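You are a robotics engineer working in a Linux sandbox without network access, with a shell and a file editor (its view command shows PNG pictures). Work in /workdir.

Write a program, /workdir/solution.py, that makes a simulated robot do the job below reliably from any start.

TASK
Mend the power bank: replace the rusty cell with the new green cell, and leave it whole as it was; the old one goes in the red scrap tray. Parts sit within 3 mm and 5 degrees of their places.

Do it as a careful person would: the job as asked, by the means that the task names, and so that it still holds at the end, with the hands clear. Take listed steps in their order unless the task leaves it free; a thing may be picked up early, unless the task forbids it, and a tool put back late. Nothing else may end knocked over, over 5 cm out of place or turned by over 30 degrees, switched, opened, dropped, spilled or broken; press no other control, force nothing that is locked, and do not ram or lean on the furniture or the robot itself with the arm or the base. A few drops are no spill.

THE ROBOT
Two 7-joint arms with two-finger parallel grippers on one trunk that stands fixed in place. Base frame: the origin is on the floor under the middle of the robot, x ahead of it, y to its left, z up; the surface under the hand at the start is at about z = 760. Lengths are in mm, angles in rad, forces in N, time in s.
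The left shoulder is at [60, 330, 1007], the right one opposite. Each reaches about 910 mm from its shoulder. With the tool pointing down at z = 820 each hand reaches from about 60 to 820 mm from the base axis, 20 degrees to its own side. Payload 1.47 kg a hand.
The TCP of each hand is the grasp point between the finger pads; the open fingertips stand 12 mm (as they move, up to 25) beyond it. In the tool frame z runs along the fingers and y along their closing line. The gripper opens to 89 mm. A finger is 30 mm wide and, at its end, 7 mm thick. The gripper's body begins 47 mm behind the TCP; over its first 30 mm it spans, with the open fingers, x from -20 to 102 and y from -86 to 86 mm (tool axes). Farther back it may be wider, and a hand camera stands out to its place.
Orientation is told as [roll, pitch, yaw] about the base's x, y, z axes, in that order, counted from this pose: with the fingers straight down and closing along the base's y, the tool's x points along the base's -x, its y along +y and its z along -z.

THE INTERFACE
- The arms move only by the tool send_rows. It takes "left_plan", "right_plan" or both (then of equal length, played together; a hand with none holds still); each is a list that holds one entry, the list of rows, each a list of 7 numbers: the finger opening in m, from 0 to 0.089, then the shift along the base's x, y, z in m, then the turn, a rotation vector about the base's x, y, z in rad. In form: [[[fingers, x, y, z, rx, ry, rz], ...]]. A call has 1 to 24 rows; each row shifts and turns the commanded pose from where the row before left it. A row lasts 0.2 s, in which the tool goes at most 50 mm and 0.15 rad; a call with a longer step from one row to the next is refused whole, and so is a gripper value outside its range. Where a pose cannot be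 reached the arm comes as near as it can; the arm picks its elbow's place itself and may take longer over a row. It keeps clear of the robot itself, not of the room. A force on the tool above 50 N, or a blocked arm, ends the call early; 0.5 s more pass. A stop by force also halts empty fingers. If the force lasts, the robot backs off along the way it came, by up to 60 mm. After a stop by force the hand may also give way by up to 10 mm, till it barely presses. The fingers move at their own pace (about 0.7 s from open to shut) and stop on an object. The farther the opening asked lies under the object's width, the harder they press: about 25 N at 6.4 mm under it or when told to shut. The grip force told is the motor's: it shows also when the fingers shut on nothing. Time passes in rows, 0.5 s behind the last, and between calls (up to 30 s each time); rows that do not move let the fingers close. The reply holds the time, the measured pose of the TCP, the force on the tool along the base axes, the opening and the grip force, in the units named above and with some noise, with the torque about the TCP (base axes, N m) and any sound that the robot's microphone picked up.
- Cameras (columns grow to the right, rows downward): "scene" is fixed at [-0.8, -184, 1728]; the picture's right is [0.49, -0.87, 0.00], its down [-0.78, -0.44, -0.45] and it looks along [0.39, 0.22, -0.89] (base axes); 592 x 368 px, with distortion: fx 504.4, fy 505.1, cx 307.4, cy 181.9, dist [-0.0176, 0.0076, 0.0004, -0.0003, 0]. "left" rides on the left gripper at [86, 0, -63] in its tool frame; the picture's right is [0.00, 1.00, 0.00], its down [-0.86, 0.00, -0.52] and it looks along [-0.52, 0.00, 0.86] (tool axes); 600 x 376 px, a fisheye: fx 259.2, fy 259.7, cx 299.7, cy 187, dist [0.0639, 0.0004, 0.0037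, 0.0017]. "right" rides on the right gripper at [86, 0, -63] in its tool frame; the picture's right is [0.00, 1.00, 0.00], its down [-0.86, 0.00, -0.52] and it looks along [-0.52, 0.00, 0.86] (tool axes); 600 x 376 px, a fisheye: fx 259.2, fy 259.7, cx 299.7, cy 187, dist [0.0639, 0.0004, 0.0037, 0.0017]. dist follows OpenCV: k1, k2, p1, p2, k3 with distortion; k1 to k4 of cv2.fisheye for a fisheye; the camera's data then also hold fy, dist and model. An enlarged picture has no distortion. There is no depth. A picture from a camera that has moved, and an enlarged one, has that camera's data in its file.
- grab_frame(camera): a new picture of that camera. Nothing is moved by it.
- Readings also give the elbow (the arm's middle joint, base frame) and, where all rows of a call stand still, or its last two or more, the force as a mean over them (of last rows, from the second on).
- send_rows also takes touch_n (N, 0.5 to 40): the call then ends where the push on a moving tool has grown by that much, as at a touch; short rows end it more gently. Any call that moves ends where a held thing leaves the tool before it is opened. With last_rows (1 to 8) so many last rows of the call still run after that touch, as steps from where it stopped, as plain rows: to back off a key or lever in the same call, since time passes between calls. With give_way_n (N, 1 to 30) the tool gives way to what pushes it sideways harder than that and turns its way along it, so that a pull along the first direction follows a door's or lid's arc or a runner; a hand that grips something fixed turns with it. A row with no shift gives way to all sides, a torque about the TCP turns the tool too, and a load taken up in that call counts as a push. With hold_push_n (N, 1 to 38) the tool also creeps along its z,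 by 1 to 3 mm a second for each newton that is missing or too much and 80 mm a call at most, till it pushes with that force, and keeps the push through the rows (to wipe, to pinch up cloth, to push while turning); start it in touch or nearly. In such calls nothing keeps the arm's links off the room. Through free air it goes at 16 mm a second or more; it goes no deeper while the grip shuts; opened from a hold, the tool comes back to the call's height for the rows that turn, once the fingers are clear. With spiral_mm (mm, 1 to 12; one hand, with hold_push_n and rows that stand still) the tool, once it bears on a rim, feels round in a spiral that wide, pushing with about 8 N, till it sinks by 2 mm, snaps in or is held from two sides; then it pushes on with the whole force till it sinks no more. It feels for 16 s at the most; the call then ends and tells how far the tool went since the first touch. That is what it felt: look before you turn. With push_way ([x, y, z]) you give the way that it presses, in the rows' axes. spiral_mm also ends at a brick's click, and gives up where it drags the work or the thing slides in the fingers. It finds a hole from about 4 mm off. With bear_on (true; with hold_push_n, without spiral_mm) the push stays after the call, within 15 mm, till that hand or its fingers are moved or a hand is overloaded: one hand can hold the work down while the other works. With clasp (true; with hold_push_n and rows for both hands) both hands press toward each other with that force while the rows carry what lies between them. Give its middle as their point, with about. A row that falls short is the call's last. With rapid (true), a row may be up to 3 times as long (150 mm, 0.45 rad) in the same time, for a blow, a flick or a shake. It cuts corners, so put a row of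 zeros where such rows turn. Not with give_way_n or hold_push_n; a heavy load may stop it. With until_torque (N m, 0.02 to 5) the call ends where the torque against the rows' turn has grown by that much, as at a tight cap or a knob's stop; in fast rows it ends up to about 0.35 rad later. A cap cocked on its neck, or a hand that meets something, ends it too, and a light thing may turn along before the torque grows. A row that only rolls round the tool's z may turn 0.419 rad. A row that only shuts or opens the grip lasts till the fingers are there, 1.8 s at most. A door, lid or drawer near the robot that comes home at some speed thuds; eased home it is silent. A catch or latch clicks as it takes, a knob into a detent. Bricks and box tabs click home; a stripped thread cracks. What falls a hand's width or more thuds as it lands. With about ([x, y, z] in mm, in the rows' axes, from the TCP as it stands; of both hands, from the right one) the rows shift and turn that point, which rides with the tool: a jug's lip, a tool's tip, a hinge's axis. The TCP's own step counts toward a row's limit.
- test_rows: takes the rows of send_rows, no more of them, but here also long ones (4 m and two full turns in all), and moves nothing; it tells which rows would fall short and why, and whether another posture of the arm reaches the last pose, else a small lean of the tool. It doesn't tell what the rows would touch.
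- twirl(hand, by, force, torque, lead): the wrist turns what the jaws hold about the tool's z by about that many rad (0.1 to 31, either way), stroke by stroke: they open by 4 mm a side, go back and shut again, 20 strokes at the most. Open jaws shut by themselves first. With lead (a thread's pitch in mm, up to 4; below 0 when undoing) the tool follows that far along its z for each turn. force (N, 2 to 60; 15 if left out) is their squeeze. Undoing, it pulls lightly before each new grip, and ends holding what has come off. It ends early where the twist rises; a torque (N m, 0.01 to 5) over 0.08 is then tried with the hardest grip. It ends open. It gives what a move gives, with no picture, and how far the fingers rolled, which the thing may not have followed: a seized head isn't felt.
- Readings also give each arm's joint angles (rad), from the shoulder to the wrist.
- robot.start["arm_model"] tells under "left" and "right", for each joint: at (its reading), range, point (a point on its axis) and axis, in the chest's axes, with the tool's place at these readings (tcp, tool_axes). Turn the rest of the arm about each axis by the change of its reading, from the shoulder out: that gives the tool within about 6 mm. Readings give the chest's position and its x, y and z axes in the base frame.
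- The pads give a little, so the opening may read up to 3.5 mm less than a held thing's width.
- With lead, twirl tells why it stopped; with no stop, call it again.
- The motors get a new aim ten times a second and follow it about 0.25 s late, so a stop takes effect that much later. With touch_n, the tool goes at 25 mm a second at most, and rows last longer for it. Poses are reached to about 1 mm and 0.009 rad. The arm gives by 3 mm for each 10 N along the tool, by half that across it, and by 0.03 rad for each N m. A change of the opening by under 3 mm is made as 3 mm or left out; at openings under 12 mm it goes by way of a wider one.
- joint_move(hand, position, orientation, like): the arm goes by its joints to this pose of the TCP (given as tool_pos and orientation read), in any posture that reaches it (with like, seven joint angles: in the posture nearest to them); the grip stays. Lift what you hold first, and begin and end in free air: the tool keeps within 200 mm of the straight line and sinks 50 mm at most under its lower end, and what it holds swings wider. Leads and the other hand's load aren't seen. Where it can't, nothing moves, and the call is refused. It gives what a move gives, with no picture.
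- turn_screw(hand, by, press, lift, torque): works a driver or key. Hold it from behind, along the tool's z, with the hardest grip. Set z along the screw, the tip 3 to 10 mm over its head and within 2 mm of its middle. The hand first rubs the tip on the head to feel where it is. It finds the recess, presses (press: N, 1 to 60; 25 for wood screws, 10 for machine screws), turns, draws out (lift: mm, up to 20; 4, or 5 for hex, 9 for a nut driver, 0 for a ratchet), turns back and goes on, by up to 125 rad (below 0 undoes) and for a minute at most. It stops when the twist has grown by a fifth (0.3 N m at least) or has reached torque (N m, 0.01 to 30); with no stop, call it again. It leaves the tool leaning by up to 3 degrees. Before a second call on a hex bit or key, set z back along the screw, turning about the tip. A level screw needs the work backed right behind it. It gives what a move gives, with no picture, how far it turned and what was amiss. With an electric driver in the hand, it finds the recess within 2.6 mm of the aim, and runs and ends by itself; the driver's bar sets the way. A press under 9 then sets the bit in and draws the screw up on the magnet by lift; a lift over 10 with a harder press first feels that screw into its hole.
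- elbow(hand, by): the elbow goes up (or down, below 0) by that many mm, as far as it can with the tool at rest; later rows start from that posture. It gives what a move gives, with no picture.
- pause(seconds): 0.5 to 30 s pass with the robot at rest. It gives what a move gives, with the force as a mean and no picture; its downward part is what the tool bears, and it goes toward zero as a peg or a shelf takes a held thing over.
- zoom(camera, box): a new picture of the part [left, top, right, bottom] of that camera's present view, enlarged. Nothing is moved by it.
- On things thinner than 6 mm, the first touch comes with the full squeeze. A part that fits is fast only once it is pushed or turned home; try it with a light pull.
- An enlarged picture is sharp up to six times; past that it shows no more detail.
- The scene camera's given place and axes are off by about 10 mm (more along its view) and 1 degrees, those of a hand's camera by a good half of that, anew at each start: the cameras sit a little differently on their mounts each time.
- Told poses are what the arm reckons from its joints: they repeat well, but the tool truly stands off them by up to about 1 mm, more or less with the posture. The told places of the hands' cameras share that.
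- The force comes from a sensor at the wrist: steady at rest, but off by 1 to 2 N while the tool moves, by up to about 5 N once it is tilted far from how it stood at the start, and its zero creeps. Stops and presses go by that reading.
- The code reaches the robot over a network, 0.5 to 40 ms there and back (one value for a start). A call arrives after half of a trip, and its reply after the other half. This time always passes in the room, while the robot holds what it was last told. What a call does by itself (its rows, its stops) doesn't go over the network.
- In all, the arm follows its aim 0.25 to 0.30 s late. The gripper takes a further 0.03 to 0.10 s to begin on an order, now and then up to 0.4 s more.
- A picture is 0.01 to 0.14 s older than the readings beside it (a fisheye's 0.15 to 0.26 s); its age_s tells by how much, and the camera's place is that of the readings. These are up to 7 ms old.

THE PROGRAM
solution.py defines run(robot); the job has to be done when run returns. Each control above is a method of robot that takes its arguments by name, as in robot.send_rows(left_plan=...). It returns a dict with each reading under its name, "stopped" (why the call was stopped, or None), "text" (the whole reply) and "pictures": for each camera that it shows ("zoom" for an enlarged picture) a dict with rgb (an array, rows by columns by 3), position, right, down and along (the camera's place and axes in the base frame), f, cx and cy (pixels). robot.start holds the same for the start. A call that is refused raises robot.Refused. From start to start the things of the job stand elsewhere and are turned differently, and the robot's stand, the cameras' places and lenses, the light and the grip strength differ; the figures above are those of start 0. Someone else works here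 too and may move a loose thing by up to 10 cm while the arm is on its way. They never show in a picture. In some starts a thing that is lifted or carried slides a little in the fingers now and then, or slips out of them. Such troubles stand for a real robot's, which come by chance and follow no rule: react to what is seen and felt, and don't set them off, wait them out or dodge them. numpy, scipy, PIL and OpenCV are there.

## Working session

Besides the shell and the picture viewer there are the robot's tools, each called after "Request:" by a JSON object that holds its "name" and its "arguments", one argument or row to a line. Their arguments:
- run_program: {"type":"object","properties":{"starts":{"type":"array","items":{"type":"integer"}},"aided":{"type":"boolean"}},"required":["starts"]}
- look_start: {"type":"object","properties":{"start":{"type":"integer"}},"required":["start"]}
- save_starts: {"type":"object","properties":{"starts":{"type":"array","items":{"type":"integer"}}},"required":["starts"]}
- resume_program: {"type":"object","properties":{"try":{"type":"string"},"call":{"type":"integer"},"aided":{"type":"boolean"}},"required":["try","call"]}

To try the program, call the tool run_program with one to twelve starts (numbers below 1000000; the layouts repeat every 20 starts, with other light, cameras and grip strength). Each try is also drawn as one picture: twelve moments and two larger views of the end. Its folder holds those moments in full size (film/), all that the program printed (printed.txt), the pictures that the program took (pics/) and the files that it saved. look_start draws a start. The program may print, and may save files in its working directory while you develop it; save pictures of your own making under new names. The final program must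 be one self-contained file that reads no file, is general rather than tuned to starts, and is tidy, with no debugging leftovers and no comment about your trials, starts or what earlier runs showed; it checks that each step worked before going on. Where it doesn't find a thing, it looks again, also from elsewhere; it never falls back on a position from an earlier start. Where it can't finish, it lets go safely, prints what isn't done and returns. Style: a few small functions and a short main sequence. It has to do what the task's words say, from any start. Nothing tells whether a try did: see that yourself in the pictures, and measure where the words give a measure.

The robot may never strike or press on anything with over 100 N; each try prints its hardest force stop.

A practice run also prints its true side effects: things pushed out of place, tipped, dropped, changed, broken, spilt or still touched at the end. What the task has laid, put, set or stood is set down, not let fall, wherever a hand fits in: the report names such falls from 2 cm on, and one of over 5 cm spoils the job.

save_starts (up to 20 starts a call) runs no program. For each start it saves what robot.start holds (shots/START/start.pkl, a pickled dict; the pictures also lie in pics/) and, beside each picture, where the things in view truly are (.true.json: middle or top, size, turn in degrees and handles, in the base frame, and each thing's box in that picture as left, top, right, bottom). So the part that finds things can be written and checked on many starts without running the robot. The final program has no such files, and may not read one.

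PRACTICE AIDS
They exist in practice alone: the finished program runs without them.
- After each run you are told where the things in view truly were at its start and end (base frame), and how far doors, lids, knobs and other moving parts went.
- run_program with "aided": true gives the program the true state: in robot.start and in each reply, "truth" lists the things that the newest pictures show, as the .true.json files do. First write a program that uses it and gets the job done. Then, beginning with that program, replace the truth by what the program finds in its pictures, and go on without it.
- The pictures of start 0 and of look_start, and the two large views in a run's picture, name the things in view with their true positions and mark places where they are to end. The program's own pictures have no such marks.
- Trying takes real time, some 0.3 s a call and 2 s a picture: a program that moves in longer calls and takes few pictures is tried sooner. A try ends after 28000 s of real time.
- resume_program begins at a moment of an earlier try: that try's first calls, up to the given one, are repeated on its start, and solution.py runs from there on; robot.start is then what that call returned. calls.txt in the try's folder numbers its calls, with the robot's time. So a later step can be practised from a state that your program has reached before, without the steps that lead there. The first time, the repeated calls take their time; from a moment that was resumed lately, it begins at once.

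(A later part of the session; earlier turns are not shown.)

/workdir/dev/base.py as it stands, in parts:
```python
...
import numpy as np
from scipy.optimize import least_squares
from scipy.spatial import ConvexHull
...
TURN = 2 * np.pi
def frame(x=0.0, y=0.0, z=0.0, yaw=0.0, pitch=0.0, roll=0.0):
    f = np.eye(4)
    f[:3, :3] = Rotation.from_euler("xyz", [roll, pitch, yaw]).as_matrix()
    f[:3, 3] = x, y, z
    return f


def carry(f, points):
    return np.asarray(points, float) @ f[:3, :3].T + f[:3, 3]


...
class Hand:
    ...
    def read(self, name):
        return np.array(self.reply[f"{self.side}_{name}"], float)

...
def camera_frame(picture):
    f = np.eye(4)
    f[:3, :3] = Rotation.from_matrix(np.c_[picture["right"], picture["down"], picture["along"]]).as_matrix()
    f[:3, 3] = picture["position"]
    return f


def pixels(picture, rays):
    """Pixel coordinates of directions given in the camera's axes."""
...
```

Request:
{"name": "run_program", "arguments": {
  "starts": [21,23,25,28,31,34,35,37,38],
  "aided": true
}}

```text
start 21: the program ran to its end; ended at 29 s after 22 calls; force stops 0; side effects: none; picture: runs/012_start21/film.png
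truly, at the start (base frame, mm): power bank case middle [448.0, -148.0, 773.0], turned -114.0 degrees; green cell middle [416.0, -38.0, 769.0], turned -133.0 degrees; power bank lid middle [448.0, -148.0, 780.0], turned -114.0 degrees; red scrap tray top [367.0, 242.0, 764.0], turned -95.0 degrees; cell rest middle [363.0, 57.0, 766.0], turned -83.0 degrees; leaflet middle [537.0, 265.0, 893.0], turned -90.0 degrees; red scrap tray middle [367.0, 242.0, 772.0], turned -95.0 degrees; warming plate middle [735.0, 150.0, 794.0], turned 90.0 degrees; suction cup middle [700.0, -110.0, 781.0], turned 90.0 degrees
truly, at the end (base frame, mm): power bank case middle [448.0, -148.0, 773.0], turned -114.0 degrees; green cell middle [416.0, -38.0, 769.0], turned -133.0 degrees; power bank lid middle [448.0, -148.0, 780.0], turned -114.0 degrees; red scrap tray top [367.0, 242.0, 764.0], turned -95.0 degrees; cell rest middle [363.0, 57.0, 766.0], turned -83.0 degrees; leaflet middle [537.0, 265.0, 893.0], turned -90.0 degrees; suction cup middle [700.0, -110.0, 781.0], turned 90.0 degrees; red scrap tray middle [367.0, 242.0, 772.0], turned -95.0 degrees

start 23: the program ran to its end; ended at 37 s after 23 calls; force stops 0; side effects: none; picture: runs/012_start23/film.png
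truly, at the start (base frame, mm): power bank case middle [375.0, -283.0, 773.0], turned -42.0 degrees; green cell middle [272.0, -99.0, 769.0], turned -128.0 degrees; power bank lid middle [375.0, -283.0, 780.0], turned -42.0 degrees; red scrap tray top [327.0, 80.0, 764.0], turned -90.0 degrees; leaflet middle [484.0, 90.0, 893.0], turned -90.0 degrees; cell rest middle [335.0, -69.0, 766.0], turned -103.0 degrees; red scrap tray middle [327.0, 80.0, 772.0], turned -90.0 degrees; warming plate middle [685.0, 0.0, 794.0], turned 90.0 degrees; suction cup middle [650.0, -260.0, 781.0], turned 90.0 degrees; magnifying glass middle [845.0, -90.0, 769.0], turned 98.0 degrees
truly, at the end (base frame, mm): power bank case middle [375.0, -283.0, 773.0], turned -42.0 degrees; green cell middle [272.0, -99.0, 769.0], turned -128.0 degrees; power bank lid middle [375.0, -283.0, 780.0], turned -42.0 degrees; red scrap tray top [327.0, 80.0, 764.0], turned -90.0 degrees; cell rest middle [335.0, -69.0, 766.0], turned -103.0 degrees; red scrap tray middle [327.0, 80.0, 772.0], turned -90.0 degrees; leaflet middle [484.0, 90.0, 893.0], turned -90.0 degrees

start 25: the program ran to its end; ended at 37 s after 23 calls; force stops 0; side effects: none; picture: runs/012_start25/film.png
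truly, at the start (base frame, mm): power bank case middle [553.0, -263.0, 773.0], turned -42.0 degrees; green cell middle [418.0, -257.0, 769.0], turned -131.0 degrees; power bank lid middle [553.0, -263.0, 780.0], turned -42.0 degrees; red scrap tray top [356.0, 139.0, 764.0], turned -86.0 degrees; leaflet middle [552.0, 138.0, 893.0], turned -91.0 degrees; cell rest middle [375.0, -56.0, 766.0], turned -55.0 degrees; red scrap tray middle [356.0, 139.0, 772.0], turned -86.0 degrees; warming plate middle [735.0, 50.0, 794.0], turned 90.0 degrees; suction cup middle [700.0, -210.0, 781.0], turned 90.0 degrees
truly, at the end (base frame, mm): power bank case middle [553.0, -263.0, 773.0], turned -42.0 degrees; green cell middle [418.0, -257.0, 769.0], turned -131.0 degrees; power bank lid middle [553.0, -263.0, 780.0], turned -42.0 degrees; red scrap tray top [356.0, 139.0, 764.0], turned -86.0 degrees; cell rest middle [375.0, -56.0, 766.0], turned -55.0 degrees; suction cup middle [700.0, -210.0, 781.0], turned 90.0 degrees

start 28: the program ran to its end; ended at 40 s after 23 calls; force stops 0; side effects: none; picture: runs/012_start28/film.png
truly, at the start (base frame, mm): power bank case middle [533.0, -227.0, 773.0], turned -81.0 degrees; green cell middle [457.0, -116.0, 769.0], turned -29.0 degrees; power bank lid middle [533.0, -227.0, 780.0], turned -81.0 degrees; red scrap tray top [454.0, 129.0, 764.0], turned -90.0 degrees; cell rest middle [439.0, -23.0, 766.0], turned -81.0 degrees; red scrap tray middle [454.0, 129.0, 772.0], turned -90.0 degrees; leaflet middle [645.0, 109.0, 893.0], turned -89.0 degrees; warming plate middle [835.0, 50.0, 794.0], turned 90.0 degrees
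truly, at the end (base frame, mm): power bank case middle [533.0, -227.0, 773.0], turned -81.0 degrees; green cell middle [457.0, -116.0, 769.0], turned -29.0 degrees; power bank lid middle [533.0, -227.0, 780.0], turned -81.0 degrees; red scrap tray top [454.0, 129.0, 764.0], turned -90.0 degrees; cell rest middle [439.0, -23.0, 766.0], turned -81.0 degrees; leaflet middle [645.0, 109.0, 893.0], turned -89.0 degrees; red scrap tray middle [454.0, 129.0, 772.0], turned -90.0 degrees

start 31: the program ran to its end; ended at 30 s after 22 calls; force stops 0; side effects: none; picture: runs/012_start31/film.png
truly, at the start (base frame, mm): power bank case middle [561.0, -136.0, 773.0], turned -135.0 degrees; green cell middle [336.0, -68.0, 769.0], turned -6.0 degrees; power bank lid middle [561.0, -136.0, 780.0], turned -135.0 degrees; red scrap tray top [370.0, 181.0, 764.0], turned -92.0 degrees; leaflet middle [554.0, 190.0, 893.0], turned -90.0 degrees; red scrap tray middle [370.0, 181.0, 772.0], turned -92.0 degrees; cell rest middle [392.0, 17.0, 766.0], turned -105.0 degrees; warming plate middle [735.0, 100.0, 794.0], turned 90.0 degrees; suction cup middle [700.0, -160.0, 781.0], turned 90.0 degrees
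truly, at the end (base frame, mm): power bank case middle [561.0, -136.0, 773.0], turned -135.0 degrees; green cell middle [336.0, -68.0, 769.0], turned -6.0 degrees; power bank lid middle [561.0, -136.0, 780.0], turned -135.0 degrees; red scrap tray top [370.0, 181.0, 764.0], turned -92.0 degrees; cell rest middle [392.0, 17.0, 766.0], turned -105.0 degrees; red scrap tray middle [370.0, 181.0, 772.0], turned -92.0 degrees; leaflet middle [554.0, 190.0, 893.0], turned -90.0 degrees

start 34: the program ran to its end; ended at 29 s after 22 calls; force stops 0; side effects: none; picture: runs/012_start34/film.png
truly, at the start (base frame, mm): power bank case middle [423.0, -14.0, 773.0], turned -33.0 degrees; green cell middle [323.0, 194.0, 769.0], turned -42.0 degrees; power bank lid middle [423.0, -14.0, 780.0], turned -33.0 degrees; red scrap tray top [375.0, 313.0, 764.0], turned -100.0 degrees; leaflet middle [554.0, 290.0, 893.0], turned -90.0 degrees; red scrap tray middle [375.0, 313.0, 772.0], turned -100.0 degrees; cell rest middle [414.0, 112.0, 766.0], turned -87.0 degrees; suction cup middle [700.0, -60.0, 781.0], turned 90.0 degrees; warming plate middle [735.0, 200.0, 794.0], turned 90.0 degrees
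truly, at the end (base frame, mm): power bank case middle [423.0, -14.0, 773.0], turned -33.0 degrees; green cell middle [323.0, 194.0, 769.0], turned -42.0 degrees; power bank lid middle [423.0, -14.0, 780.0], turned -33.0 degrees; red scrap tray top [375.0, 313.0, 764.0], turned -100.0 degrees; cell rest middle [414.0, 112.0, 766.0], turned -87.0 degrees; leaflet middle [554.0, 290.0, 893.0], turned -90.0 degrees; red scrap tray middle [375.0, 313.0, 772.0], turned -100.0 degrees

start 35: the program ran to its end; ended at 38 s after 23 calls; force stops 0; side effects: none; picture: runs/012_start35/film.png
truly, at the start (base frame, mm): power bank case middle [346.0, -157.0, 773.0], turned -65.0 degrees; green cell middle [499.0, -139.0, 769.0], turned 25.0 degrees; power bank lid middle [346.0, -157.0, 780.0], turned -65.0 degrees; red scrap tray top [326.0, 145.0, 764.0], turned -83.0 degrees; leaflet middle [504.0, 140.0, 893.0], turned -90.0 degrees; cell rest middle [361.0, -6.0, 766.0], turned -103.0 degrees; red scrap tray middle [326.0, 145.0, 772.0], turned -83.0 degrees; warming plate middle [685.0, 50.0, 794.0], turned 90.0 degrees; suction cup middle [650.0, -210.0, 781.0], turned 90.0 degrees
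truly, at the end (base frame, mm): power bank case middle [346.0, -157.0, 773.0], turned -65.0 degrees; green cell middle [499.0, -139.0, 769.0], turned 25.0 degrees; power bank lid middle [346.0, -157.0, 780.0], turned -65.0 degrees; red scrap tray top [326.0, 145.0, 764.0], turned -83.0 degrees; suction cup middle [650.0, -210.0, 781.0], turned 90.0 degrees; cell rest middle [361.0, -6.0, 766.0], turned -103.0 degrees; leaflet middle [504.0, 140.0, 893.0], turned -90.0 degrees; warming plate middle [685.0, 50.0, 794.0], turned 90.0 degrees; red scrap tray middle [326.0, 145.0, 772.0], turned -83.0 degrees

start 37: the program ran to its end; ended at 39 s after 23 calls; force stops 0; side effects: none; picture: runs/012_start37/film.png
truly, at the start (base frame, mm): power bank case middle [546.0, -312.0, 773.0], turned -150.0 degrees; green cell middle [372.0, -242.0, 769.0], turned -15.0 degrees; power bank lid middle [546.0, -312.0, 780.0], turned -150.0 degrees; red scrap tray top [325.0, 79.0, 764.0], turned -77.0 degrees; leaflet middle [504.0, 90.0, 893.0], turned -90.0 degrees; cell rest middle [343.0, -63.0, 766.0], turned -106.0 degrees; red scrap tray middle [325.0, 79.0, 772.0], turned -77.0 degrees; warming plate middle [685.0, 0.0, 794.0], turned 90.0 degrees; warming plate power key middle [755.0, -80.0, 793.0], slid to -0.0 (shut 0.0, open 2.0); suction cup middle [650.0, -260.0, 781.0], turned 90.0 degrees; warming plate heat dial middle [764.0, 77.0, 788.0], turned to 0.0 degrees (shut 0.0, open 240.0); warming plate cord middle [672.0, 205.0, 767.0]; warming plate plug middle [680.0, 293.0, 818.0], turned 0.0 degrees
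truly, at the end (base frame, mm): power bank case middle [546.0, -312.0, 773.0], turned -150.0 degrees; green cell middle [372.0, -242.0, 769.0], turned -15.0 degrees; power bank lid middle [546.0, -312.0, 780.0], turned -150.0 degrees; red scrap tray top [325.0, 79.0, 764.0], turned -77.0 degrees; cell rest middle [343.0, -63.0, 766.0], turned -106.0 degrees; suction cup middle [650.0, -260.0, 781.0], turned 90.0 degrees; leaflet middle [504.0, 90.0, 893.0], turned -90.0 degrees; red scrap tray middle [325.0, 79.0, 772.0], turned -77.0 degrees
truly, parts that move: warming plate power key slides from 0 (shut) to 2 (open) mm: -0 at the start, -0 to -0 on the way, -0 at the end; warming plate heat dial turns from 0 (shut) to 240 (open) degrees: 0 at the start, 0 to 0 on the way, 0 at the end

start 38: the program ran to its end; ended at 31 s after 22 calls; force stops 0; side effects: none; picture: runs/012_start38/film.png
truly, at the start (base frame, mm): power bank case middle [599.0, -92.0, 773.0], turned -89.0 degrees; green cell middle [497.0, 122.0, 769.0], turned 143.0 degrees; power bank lid middle [599.0, -92.0, 780.0], turned -89.0 degrees; red scrap tray top [487.0, 275.0, 764.0], turned -101.0 degrees; leaflet middle [654.0, 240.0, 893.0], turned -90.0 degrees; red scrap tray middle [487.0, 275.0, 772.0], turned -101.0 degrees; cell rest middle [481.0, 40.0, 766.0], turned -112.0 degrees; warming plate middle [835.0, 150.0, 794.0], turned 90.0 degrees
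truly, at the end (base frame, mm): power bank case middle [599.0, -92.0, 773.0], turned -89.0 degrees; green cell middle [497.0, 122.0, 769.0], turned 143.0 degrees; power bank lid middle [599.0, -92.0, 780.0], turned -89.0 degrees; red scrap tray top [487.0, 275.0, 764.0], turned -101.0 degrees; leaflet middle [654.0, 240.0, 893.0], turned -90.0 degrees; cell rest middle [481.0, 40.0, 766.0], turned -112.0 degrees; red scrap tray middle [487.0, 275.0, 772.0], turned -101.0 degrees
```

```bash
cd /workdir; cat > dev/vis.py <<'E'


def slab(length, width, height, radius):
    arcs = [(np.sign(np.cos(a + 1e-6 * s)) * (length / 2 - radius) + radius * np.cos(a),
             np.sign(np.sin(a + 1e-6 * s)) * (width / 2 - radius) + radius * np.sin(a))
            for a in np.arange(24) * TURN / 24 for s in (-1, 1)]
    return np.array([(x, y, z) for x, y in arcs for z in (0, height)])


def rod(length, radius):
    return np.array([(s * (length / 2 - cut), r * np.cos(a), radius + r * np.sin(a)) for s in (-1, 1)
                     for cut, r in ((0, radius - 1), (1, radius)) for a in np.arange(32) * TURN / 32])


def pale(rgb):
    return np.tanh((1.5 * rgb.min(-1) - 0.5 * rgb.max(-1)) / 130)


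def blue(rgb):
    return 2 * (rgb[..., 2] - rgb[..., :2].max(-1)) / (rgb.max(-1) + 40)


def green(rgb):
    return 2 * (rgb[..., 1] - rgb[..., ::2].max(-1)) / (rgb.max(-1) + 40)


def red(rgb):
    return 1.5 * (rgb[..., 0] - rgb[..., 1:].max(-1)) / (rgb.max(-1) + 40)


def green_or_red(rgb):
    return np.maximum(green(rgb), red(rgb))


def sample(picture, camera, points):
    """Colours at a grid of points in the base frame."""
    rgb = picture["rgb"].astype(np.float32)
    return cv2.remap(rgb, pixels(picture, carry(np.linalg.inv(camera), points)), None, cv2.INTER_LINEAR)


def tangents(picture, camera, points, colour, reach):
    """Planes through the camera that graze a convex thing, sought within reach of where its outline should be."""
    local = carry(np.linalg.inv(camera), points)
    depth = local[:, 2].mean()
    flat = local[:, :2] / local[:, 2:] * depth
    hull = flat[ConvexHull(flat).vertices]
    sides = np.roll(hull, -1, 0) - hull
    lengths = np.linalg.norm(sides, axis=1)
    walk = (np.arange(160) + 0.5) / 160 * lengths.sum()
    side = np.searchsorted(np.cumsum(lengths), walk)
    along = sides[side] / lengths[side, None]
    spots = hull[side] + along * (walk - np.cumsum(lengths)[side] + lengths[side])[:, None]
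    out = along[:, ::-1] * [1, -1]
    offsets = np.linspace(-reach, reach, 121)
    blur = max(0.8 * depth / picture["f"], 0.15)
    profile = 0
    for slide in (-1.5 * blur, 0, 1.5 * blur):
        grid = (spots + slide * along)[:, None] + offsets[:, None] * out[:, None]
        at = pixels(picture, np.dstack([grid, np.full(grid.shape[:2], depth)]))
        profile = profile + cv2.remap(picture["rgb"].astype(np.float32), at, None, cv2.INTER_LINEAR,
                                      borderMode=cv2.BORDER_REPLICATE) / 3
    fall = -gaussian_filter1d(colour(profile), blur / (reach / 60), order=1, mode="nearest") * blur / (reach / 60)
    best = fall.argmax(1)
    found = (fall.max(1) > 0.025) & (best > 0) & (best < 120)
    planes = np.c_[out, -((spots * out).sum(1) + offsets[best]) / depth][found]
    return planes / np.linalg.norm(planes, axis=1, keepdims=True)


def gaps(planes, camera, points):
    return (carry(np.linalg.inv(camera), points) @ planes.T).max(0)


def fit(picture, camera, shape, colour, pose, free=(0, 1, 3), reaches=(8, 4, 2)):
    """Pose that lays a shape's outline on the picture, and the share of the outline that agrees."""
    def moved(values):
        change = np.zeros(6)
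        change[list(free)] = values
        return pose @ frame(*change[:3], *change[3:] / 50)

    for reach in reaches:
        planes = tangents(picture, camera, carry(pose, shape), colour, reach)
        if len(planes) < 30:
            return pose, 0.0
        best = least_squares(lambda v: gaps(planes, camera, carry(moved(v), shape)), np.zeros(len(free)),
                             loss="cauchy", f_scale=reach / 6)
        pose = moved(best.x)
    pixel = np.linalg.norm(pose[:3, 3] - camera[:3, 3]) / picture["f"]
    return pose, np.sum(np.abs(best.fun) < 0.6 + pixel) / 160
E
sed -i 's/^from scipy.optimize/from scipy.ndimage import gaussian_filter1d\nfrom scipy.optimize/' dev/base.py
cat > dev/t1.py <<'E'
import glob,pickle,sys
exec(open('dev/base.py').read()); exec(open('dev/vis.py').read())
np.set_printoptions(precision=2,suppress=True,linewidth=200)
def lidshape(L=112,W=58,r=5,c=1.0):
    return np.r_[slab(L,W,21-c,r),slab(L-2*c,W-2*c,21,r-c)]
for f in sorted(glob.glob('runs/01[12]*/data.pkl')):
    D=pickle.load(open(f,'rb')); c=D['T']['power bank lid']; F=frame(*c['centre'][:2],770,np.radians(c['yaw']))
    V=[p for t,p,_ in D['pics'] if t=='lidz']
    S=lidshape()
    poses=[fit(p,camera_frame(p),S,pale,F,free=(0,1,2,3),reaches=(12,8,4,2)) for p in V]
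    PL=[tangents(p,camera_frame(p),carry(q[0],S),pale,2) for p,q in zip(V,poses)]
    x=np.zeros(13)
    def res(x,dims=True):
        M=frame(*x[:3],*x[3:6]/100); G=F@frame(x[6],x[7],0,x[8]/50)
        S=lidshape(112+x[9],58+x[10],5+x[11],1+x[12]) 
        return np.concatenate([gaps(pl,camera_frame(p)@M,carry(G,S)) for p,pl in zip(V,PL)])
    for it in range(3):
        r=least_squares(res,x,loss='cauchy',f_scale=0.3); x=r.x
        M=frame(*x[:3],*x[3:6]/100); G=F@frame(x[6],x[7],0,x[8]/50)
        PL=[tangents(p,camera_frame(p)@M,carry(G,S),pale,2) for p in V]
    print(f[5:17],np.array([q[1] for q in poses]),'cam',x[:6],'lid',x[6:9],'dims',x[9:],'med',np.median(abs(r.fun)).round(3),(abs(r.fun)<.5).sum())
E
time python3 dev/t1.py
```

```text
011_start0/d [1.   0.9  0.97 1.  ] cam [ 1.33  3.26 12.64 -1.88  1.33 -1.06] lid [ 0.11 -0.72  1.42] dims [-0.07 -0.05  0.77 -0.75] med 0.105 640
011_start4/d [1.   1.   1.   0.91] cam [-2.48  0.25 -3.85 -0.61 -1.42  0.08] lid [ 1.45  1.79 -0.19] dims [-1.91 -0.91  1.06  0.56] med 0.131 609
011_start9/d [1. 1. 1. 1.] cam [-8.    3.94  4.29 -1.69  1.11 -0.64] lid [-2.01 -0.61  1.31] dims [-0.55 -0.43  0.69 -0.61] med 0.107 639
012_start21/ [1.   0.99 1.   0.9 ] cam [ 0.39  3.24 -7.    5.36 -2.15  0.25] lid [ 1.28 -0.99 -3.08] dims [ 0.02  0.13  1.25 -0.33] med 0.047 620
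012_start23/ [0.92 1.   1.   1.  ] cam [-1.83  3.27 -4.81  0.82 -1.9  -0.9 ] lid [ 1.    1.61 -0.59] dims [-15.58 -15.75  -6.8   -8.83] med 0.045 628
012_start25/ [1.   0.88 0.98 1.  ] cam [ 1.49 -0.11  7.47  1.92 -2.24 -1.38] lid [ 1.34  1.08 -0.93] dims [ 0.96  0.73  1.57 -1.  ] med 0.177 551
012_start28/ [1. 1. 1. 1.] cam [ 2.72  0.76 -7.88 -1.71 -0.47 -0.72] lid [ 0.28 -0.36  0.96] dims [ 0.62  0.36  1.14 -0.3 ] med 0.032 640
012_start31/ [0.99 0.62 0.93 0.93] cam [-7.11  4.65  2.6  -7.26  4.43  2.21] lid [-0.13  0.24  5.59] dims [-2.04 -0.59  1.44 -1.63] med 0.248 520
012_start34/ [1.   0.99 1.   1.  ] cam [-3.39  6.68 -7.76 -1.08  0.29  0.82] lid [ 0.97 -0.22  0.77] dims [ 0.22  0.17  1.21 -0.72] med 0.049 638
012_start35/ [1. 1. 1. 1.] cam [-4.91  0.82  6.28 -0.36  1.25  0.95] lid [0.78 0.8  0.71] dims [ 0.51  0.42  1.19 -0.29] med 0.035 639
012_start37/ [0.96 0.67 1.   0.82] cam [-3.26  0.39 11.14 -3.09  1.55 -0.43] lid [-1.29  0.6   2.13] dims [-17.84 -17.97  -8.    -9.98] med 0.12 542
012_start38/ [0.98 0.99 0.86 1.  ] cam [  4.24  -4.14 -14.52   5.24  -1.6    0.01] lid [ 0.51  0.22 -2.94] dims [ 2.15  1.09  0.94 -0.8 ] med 0.094 608
real	1m9.067s
user	1m9.008s
sys	0m0.120s
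```

```bash
cd /workdir; cat > dev/t0.py <<'E'
import glob,pickle,sys
exec(open('dev/base.py').read()); exec(open('dev/vis.py').read())
np.set_printoptions(precision=3,suppress=True,linewidth=200)
D=pickle.load(open('runs/012_start31/data.pkl','rb'))
for t,p,h in D['pics']:
    m=np.linalg.inv(h)@camera_frame(p)
    print(t,p['rgb'].shape,p['f'],p['cx'],p['cy'],m[:3,3],m[:3,2],m[:3,0],p['age_s'])
E
python3 dev/t0.py
```

```text
survey (376, 600, 3) 259.2 299.7 187.0 [-85.524   0.522  62.228] [ 0.517 -0.    -0.856] [-0.     1.    -0.001] 0.199
lid (376, 600, 3) 259.2 299.7 187.0 [-85.573  -0.825  62.171] [ 0.517  0.001 -0.856] [-0.001  1.     0.001] 0.2
lidz (600, 600, 3) 1062.3 289.0 579.9 [-85.573  -0.925  62.171] [ 0.517  0.001 -0.856] [-0.001  1.     0.001] 0.197
lid (376, 600, 3) 259.2 299.7 187.0 [-85.776  -0.459  61.973] [ 0.517  0.    -0.856] [0.001 1.    0.001] 0.187
lidz (600, 600, 3) 722.0 288.8 364.5 [-85.777  -0.359  61.873] [ 0.516  0.    -0.856] [0.001 1.    0.001] 0.217
lid (376, 600, 3) 259.2 299.7 187.0 [-86.928  -0.463  62.427] [ 0.517 -0.001 -0.856] [-0.     1.    -0.001] 0.202
lidz (600, 600, 3) 757.0 312.9 479.3 [-86.928  -0.363  62.727] [ 0.517 -0.002 -0.856] [-0.     1.    -0.002] 0.198
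lid (376, 600, 3) 259.2 299.7 187.0 [-86.381   0.879  62.275] [ 0.517 -0.    -0.856] [-0.     1.    -0.001] 0.207
lidz (600, 600, 3) 741.9 297.1 471.4 [-86.244   1.055  62.275] [ 0.517 -0.001 -0.856] [ 0.     1.    -0.001] 0.213
cell (376, 600, 3) 259.2 299.7 187.0 [-86.974  -0.895  62.196] [ 0.52  -0.001 -0.854] [-0.     1.    -0.002] 0.217
cellz (600, 600, 3) 1641.2 301.3 971.5 [-87.172  -0.916  61.994] [ 0.521 -0.003 -0.853] [ 0.001  1.    -0.003] 0.213
```

```bash
cd /workdir; cat > dev/t1.py <<'E'
import glob,pickle,sys
exec(open('dev/base.py').read()); exec(open('dev/vis.py').read())
np.set_printoptions(precision=2,suppress=True,linewidth=200)
S=np.r_[slab(112,58,20.4,6),slab(110.8,56.8,21,5.4)]
def overlay(p,cam,pts,pl):
    im=p['rgb'].copy(); loc=carry(np.linalg.inv(cam),pts)
    uv=pixels(p,loc); cv2.polylines(im,[cv2.convexHull((uv*16).astype(np.int32))],True,(255,0,0),1,cv2.LINE_AA,4)
    return im
ims=[]
for f in sorted(glob.glob('runs/01[12]*/data.pkl')):
  D=pickle.load(open(f,'rb')); c=D['T']['power bank lid']; F=frame(*c['centre'][:2],770,np.radians(c['yaw']))
  V=[p for t,p,_ in D['pics'] if t=='lidz']; H=[h for t,p,h in D['pics'] if t=='lidz']
  poses=[fit(p,camera_frame(p),S,pale,F,free=(0,1,2,3),reaches=(12,8,4,2)) for p in V]
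  PL0=[tangents(p,camera_frame(p),carry(q[0],S),pale,2) for p,q in zip(V,poses)]
  m0=np.linalg.inv(H[0])@camera_frame(V[0]); m0[:3,3]=[-86,0,63]
  for mode in (0,1):
    C=[camera_frame(p) if mode==0 else h@m0 for p,h in zip(V,H)]
    x=np.zeros(9); PL=PL0
    def res(x):
        M=frame(*x[:3],*x[3:6]/100); G=F@frame(x[6],x[7],0,x[8]/50)
        return np.concatenate([gaps(pl,c@M,carry(G,S)) for c,pl in zip(C,PL)])
    for it,reach in enumerate((4,2,1.5)):
        r=least_squares(res,x,loss='cauchy',f_scale=1.5/(1+2*it)); x=r.x
        M=frame(*x[:3],*x[3:6]/100); G=F@frame(x[6],x[7],0,x[8]/50)
        PL=[tangents(p,c@M,carry(G,S),pale,reach) for p,c in zip(V,C)]
    print(f[5:17],mode,'cam',x[:6],'lid',x[6:9],'med',np.median(abs(r.fun)).round(3),(abs(r.fun)<.5).sum())
  if '31' in f or '25' in f: ims+=[cv2.resize(overlay(p,c@M,carry(G,S),None),(450,450),interpolation=cv2.INTER_AREA) for p,c in zip(V,C)]
cv2.imwrite('pics/m.png',np.vstack([np.hstack(ims[:4]),np.hstack(ims[4:])])[...,::-1])
E
time python3 dev/t1.py
```

```text
011_start0/d 0 cam [ 1.42  3.17 12.78 -1.78  1.28 -1.04] lid [ 0.12 -0.73  1.34] med 0.142 632
011_start0/d 1 cam [ 0.56  3.53 13.19 -2.53  1.69 -0.79] lid [ 0.11 -0.08  1.77] med 0.127 636
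011_start4/d 0 cam [-2.57  0.58 -8.41 -0.   -1.55 -0.21] lid [ 1.39  1.81 -0.66] med 0.146 558
011_start4/d 1 cam [-3.26  0.55 -7.41 -1.32 -0.96 -0.2 ] lid [0.2  1.08 0.13] med 0.146 568
011_start9/d 0 cam [-7.64  3.58  3.6  -1.26  0.84 -0.79] lid [-2.04 -0.55  1.23] med 0.097 609
011_start9/d 1 cam [-8.55  2.57  4.09 -3.39  1.74 -0.96] lid [-1.11 -0.14  2.41] med 0.116 603
012_start21/ 0 cam [ 0.28  3.29 -7.07  5.3  -2.09  0.26] lid [ 1.28 -0.99 -2.99] med 0.063 620
012_start21/ 1 cam [-5.17  1.77 -6.56  0.13  1.06  0.09] lid [ 0.52 -0.54  0.06] med 0.071 620
012_start23/ 0 cam [-1.77  2.95 -4.15  0.94 -1.95 -0.9 ] lid [ 1.    1.59 -0.52] med 0.068 628
012_start23/ 1 cam [-0.19  2.75 -3.31  2.81 -2.75 -0.73] lid [ 0.56  0.39 -1.57] med 0.077 629
012_start25/ 0 cam [ 0.07  0.51  9.64  0.08 -1.28 -0.83] lid [1.16 0.89 0.28] med 0.17 539
012_start25/ 1 cam [-0.6  -1.81 10.61 -0.68 -0.84 -1.59] lid [0.55 2.15 0.4 ] med 0.195 484
012_start28/ 0 cam [ 2.57  0.81 -6.68 -1.75 -0.41 -0.64] lid [ 0.31 -0.39  0.93] med 0.064 640
012_start28/ 1 cam [ 2.4  -0.59 -6.04 -1.96 -0.38 -0.73] lid [0.49 0.7  1.05] med 0.076 640
012_start31/ 0 cam [-6.76  4.52  1.32 -6.72  4.16  2.13] lid [-0.25  0.16  5.52] med 0.153 536
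012_start31/ 1 cam [ -9.38   3.22   2.75 -10.79   5.99   1.46] lid [ 0.37 -0.46  6.44] med 0.202 459
012_start34/ 0 cam [-3.35  6.58 -7.03 -0.89  0.24  0.88] lid [ 0.99 -0.24  0.58] med 0.054 635
012_start34/ 1 cam [-3.36  5.6  -6.45 -1.53  0.4   1.01] lid [ 0.09 -0.66  0.97] med 0.05 636
012_start35/ 0 cam [-4.9   0.98  7.   -0.28  1.24  1.05] lid [0.81 0.76 0.54] med 0.043 640
012_start35/ 1 cam [-1.47 -1.1   7.55  2.64 -0.85  0.55] lid [ 0.56  0.56 -1.11] med 0.066 636
012_start37/ 0 cam [-4.56  0.54 11.38 -5.68  2.77 -0.53] lid [-1.08  0.59  3.6 ] med 0.365 409
012_start37/ 1 cam [-5.08 -0.67 12.25 -3.86  2.61 -0.61] lid [ 0.07 -0.02  2.86] med 0.356 416
012_start38/ 0 cam [13.45 -1.16 -9.25 14.02 -6.92  0.52] lid [ 1.05  1.39 -8.18] med 0.137 567
012_start38/ 1 cam [11.51 -1.17 -9.3  12.5  -5.89  0.85] lid [ 0.21  0.87 -7.24] med 0.229 513
real	0m6.935s
user	0m7.024s
sys	0m0.100s
```

View /workdir/pics/m.png

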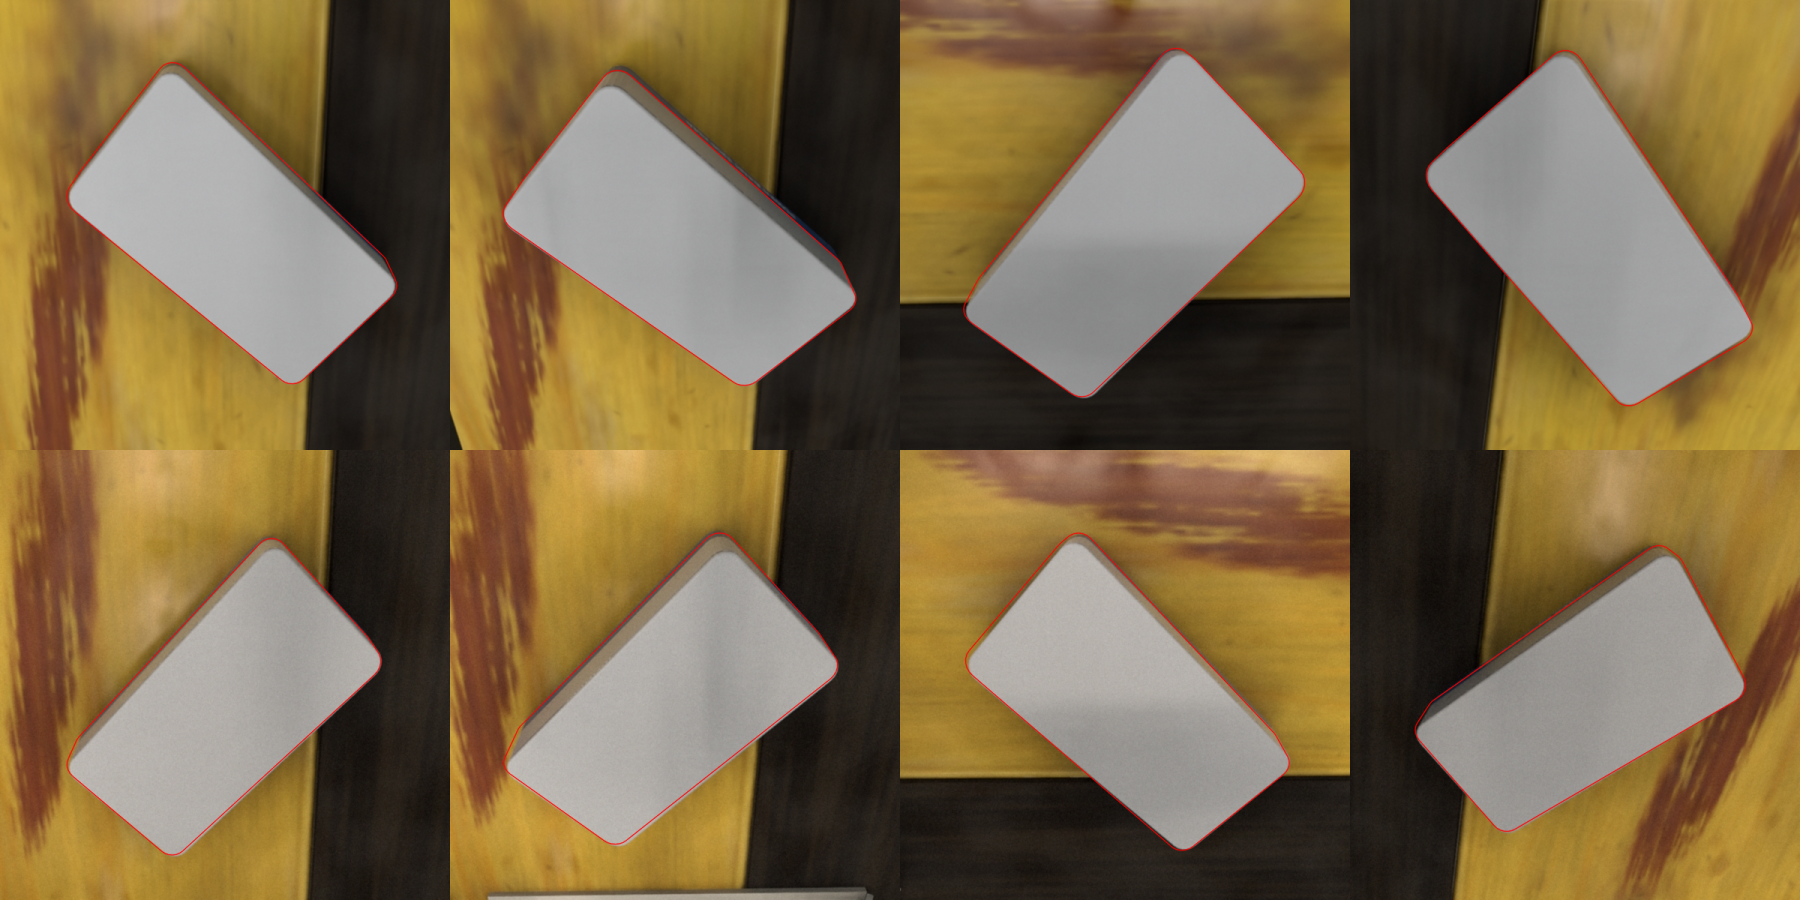

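```bash
cd /workdir; python3 - <<'E'
s=open('dev/vis.py').read()
s=s.replace("return np.tanh((1.5 * rgb.min(-1) - 0.5 * rgb.max(-1)) / 130)","return (np.maximum(1.3 * rgb.min(-1) - 0.3 * rgb.max(-1), 0) / 200) ** 2")
s=s.replace('''def slab(length, width, height, radius):''','''def slab(length, width, radius, *heights):''').replace("for z in (0, height)])","for z in heights])")
s+='''

def plan_view(picture, camera, z):
    x, y = np.mgrid[180:900:1.5, -620:500:1.5]
    return sample(picture, camera, np.dstack([x, y, np.full_like(x, z)])), np.dstack([x, y]).astype(np.float32)


def blobs(mask, places):
    count, labels, stats, _ = cv2.connectedComponentsWithStats(mask.astype(np.uint8))
    order = sorted(range(1, count), key=lambda k: -stats[k, 4])
    return [places[labels == k] for k in order if stats[k, 4] > 60]


def guesses(picture, camera, shape, colour, z):
    size, top = np.ptp(shape, axis=0), shape[:, 2].mean()
    rgb, places = plan_view(picture, camera, z + top)
    strength = cv2.GaussianBlur(colour(rgb), (0, 0), 0.8)
    for level in (0.25, 0.45, 0.7, 1.1, 0.12):
        for blob in blobs(strength > level, places):
            (x, y), (a, b), angle = cv2.minAreaRect(blob)
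            extra = np.array([max(a, b), min(a, b)]) - np.sort(size[:2])[::-1]
            if np.all((extra > -8) & (extra < 8 + size[2])):
                yield frame(x, y, z, np.radians(angle + 90 * ((a > b) != (size[0] > size[1]))))
'''
open('dev/vis.py','w').write(s)
E
cat > dev/t2.py <<'E'
import glob,pickle,sys,time
exec(open('dev/base.py').read()); exec(open('dev/vis.py').read())
np.set_printoptions(precision=2,suppress=True,linewidth=200)
K={'power bank lid':(slab(111.2,57.2,5.6,31),pale),'green cell':(rod(64.5,9.1),green_or_red),'red scrap tray':(slab(130,85,10,24),red)}
ims=[]
for f in sorted(glob.glob('runs/01[12]*/data.pkl')):
    D=pickle.load(open(f,'rb')); p=D['pics'][0][1]; cam=camera_frame(p); print(f[5:17],end=' ')
    for n,(S,col) in K.items():
        c=D['T'][n]; R=[]
        t=time.time()
        for g in guesses(p,cam,S,col,760):
            q,s=fit(p,cam,S,col,g); R.append((round(float(s),2),int(np.linalg.norm(q[:2,3]-c['centre'][:2]))))
        print(n[-4:],R,end=' ')
    rgb,pl=plan_view(p,cam,760); tx=D['T']['red scrap tray']['centre'][0]
    out=[]
    for lev in (0.12,0.2,0.3):
        b=blobs((pale(rgb)>lev)&(pl[...,0]>tx),pl)[0]
        foot=np.median([b[b[:,1]==y,0].min() for y in np.unique(b[:,1])]); edge=b[b[:,0]<foot+30,1].min()
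        c=D['T']['leaflet']['centre']; out.append((int(foot-c[0]+96),int(edge-c[1]+210)))
    print(out)
    ims.append(cv2.resize(rgb.astype(np.uint8),None,fx=.6,fy=.6,interpolation=cv2.INTER_AREA))
cv2.imwrite('pics/m.png',np.vstack([np.hstack(ims[i:i+4]) for i in (0,4,8)])[...,::-1])
E
time python3 dev/t2.py
```

```text
011_start0/d  lid [(1.0, 11), (0.28, 637), (1.0, 11), (1.0, 11)] cell [(0.62, 588), (0.81, 700), (0.83, 364), (0.33, 183), (0.82, 8), (0.8, 701)] tray [(0.75, 17)] [(-6, -5), (-9, -5), (-9, -4)]
011_start4/d  lid [(1.0, 6), (1.0, 6), (1.0, 6)] cell [(0.61, 28), (0.41, 523), (0.0, 556), (0.23, 553)] tray [(0.72, 3)] [(2, 2), (4, 2), (5, 3)]
011_start9/d  lid [(1.0, 10), (1.0, 10), (1.0, 10), (1.0, 10)] cell [(0.63, 666), (0.0, 236), (0.31, 387), (0.79, 535), (0.0, 295), (0.0, 365), (0.0, 225), (0.0, 95), (0.0, 592)] tray [] [(-9, 7), (-6, 7), (0, 8)]
012_start21/  lid [(1.0, 5), (1.0, 5), (1.0, 5), (0.55, 234), (1.0, 5), (0.61, 406)] cell [(0.94, 3), (0.23, 501), (0.59, 346), (0.0, 447), (0.0, 284), (0.0, 129), (0.22, 552)] tray [] [(-4, -1), (-3, -1), (-3, 0)]
012_start23/  lid [(1.0, 9), (1.0, 9), (1.0, 9), (1.0, 9)] cell [(0.0, 403), (0.98, 7), (0.56, 544), (0.39, 437), (0.97, 7)] tray [(0.9, 1)] [(0, 7), (0, 8), (8, 8)]
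012_start25/  lid [(1.0, 3), (1.0, 3), (1.0, 3)] cell [(0.92, 4), (0.66, 732), (0.82, 497), (0.0, 289), (0.54, 458), (0.88, 4), (0.0, 331)] tray [(0.59, 6)] [(-4, 5), (-3, 5), (-1, 7)]
012_start28/  lid [(1.0, 10), (1.0, 8), (1.0, 10)] cell [(0.31, 370), (0.96, 4), (0.0, 525), (0.86, 3), (0.0, 229)] tray [] [(-3, 3), (-3, 4), (-1, 4)]
012_start31/  lid [(1.0, 4), (1.0, 4), (1.0, 4)] cell [(0.57, 735), (0.96, 2), (0.56, 735), (0.49, 303), (0.33, 470)] tray [(0.74, 12)] [(4, 0), (4, 0), (5, 1)]
012_start34/  lid [(1.0, 3), (1.0, 3), (1.0, 3), (0.42, 156)] cell [(0.96, 4), (0.53, 391), (0.0, 542), (0.0, 656), (0.0, 571), (0.0, 474)] tray [(0.73, 2)] [(0, 5), (1, 5), (1, 6)]
012_start35/  lid [(1.0, 2), (1.0, 2), (1.0, 2), (1.0, 2), (1.0, 2)] cell [(0.38, 218), (0.68, 562), (0.89, 8), (0.72, 315), (0.0, 387), (0.51, 279), (0.31, 449), (0.0, 306), (0.0, 245), (0.0, 214)] tray [(0.61, 2)] [(3, 3), (3, 5), (3, 5)]
012_start37/  lid [(1.0, 3), (1.0, 3), (1.0, 3)] cell [(0.97, 2), (0.0, 318), (0.54, 375), (0.97, 2), (0.97, 2), (0.5, 784)] tray [(0.68, 3)] [(-1, 1), (-1, 1), (-1, 2)]
012_start38/  lid [(1.0, 6), (1.0, 6), (1.0, 6)] cell [(0.97, 11), (0.0, 441), (0.54, 212)] tray [] [(7, -182), (9, -6), (10, -5)]
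real	0m12.238s
user	0m12.378s
sys	0m0.285s
```

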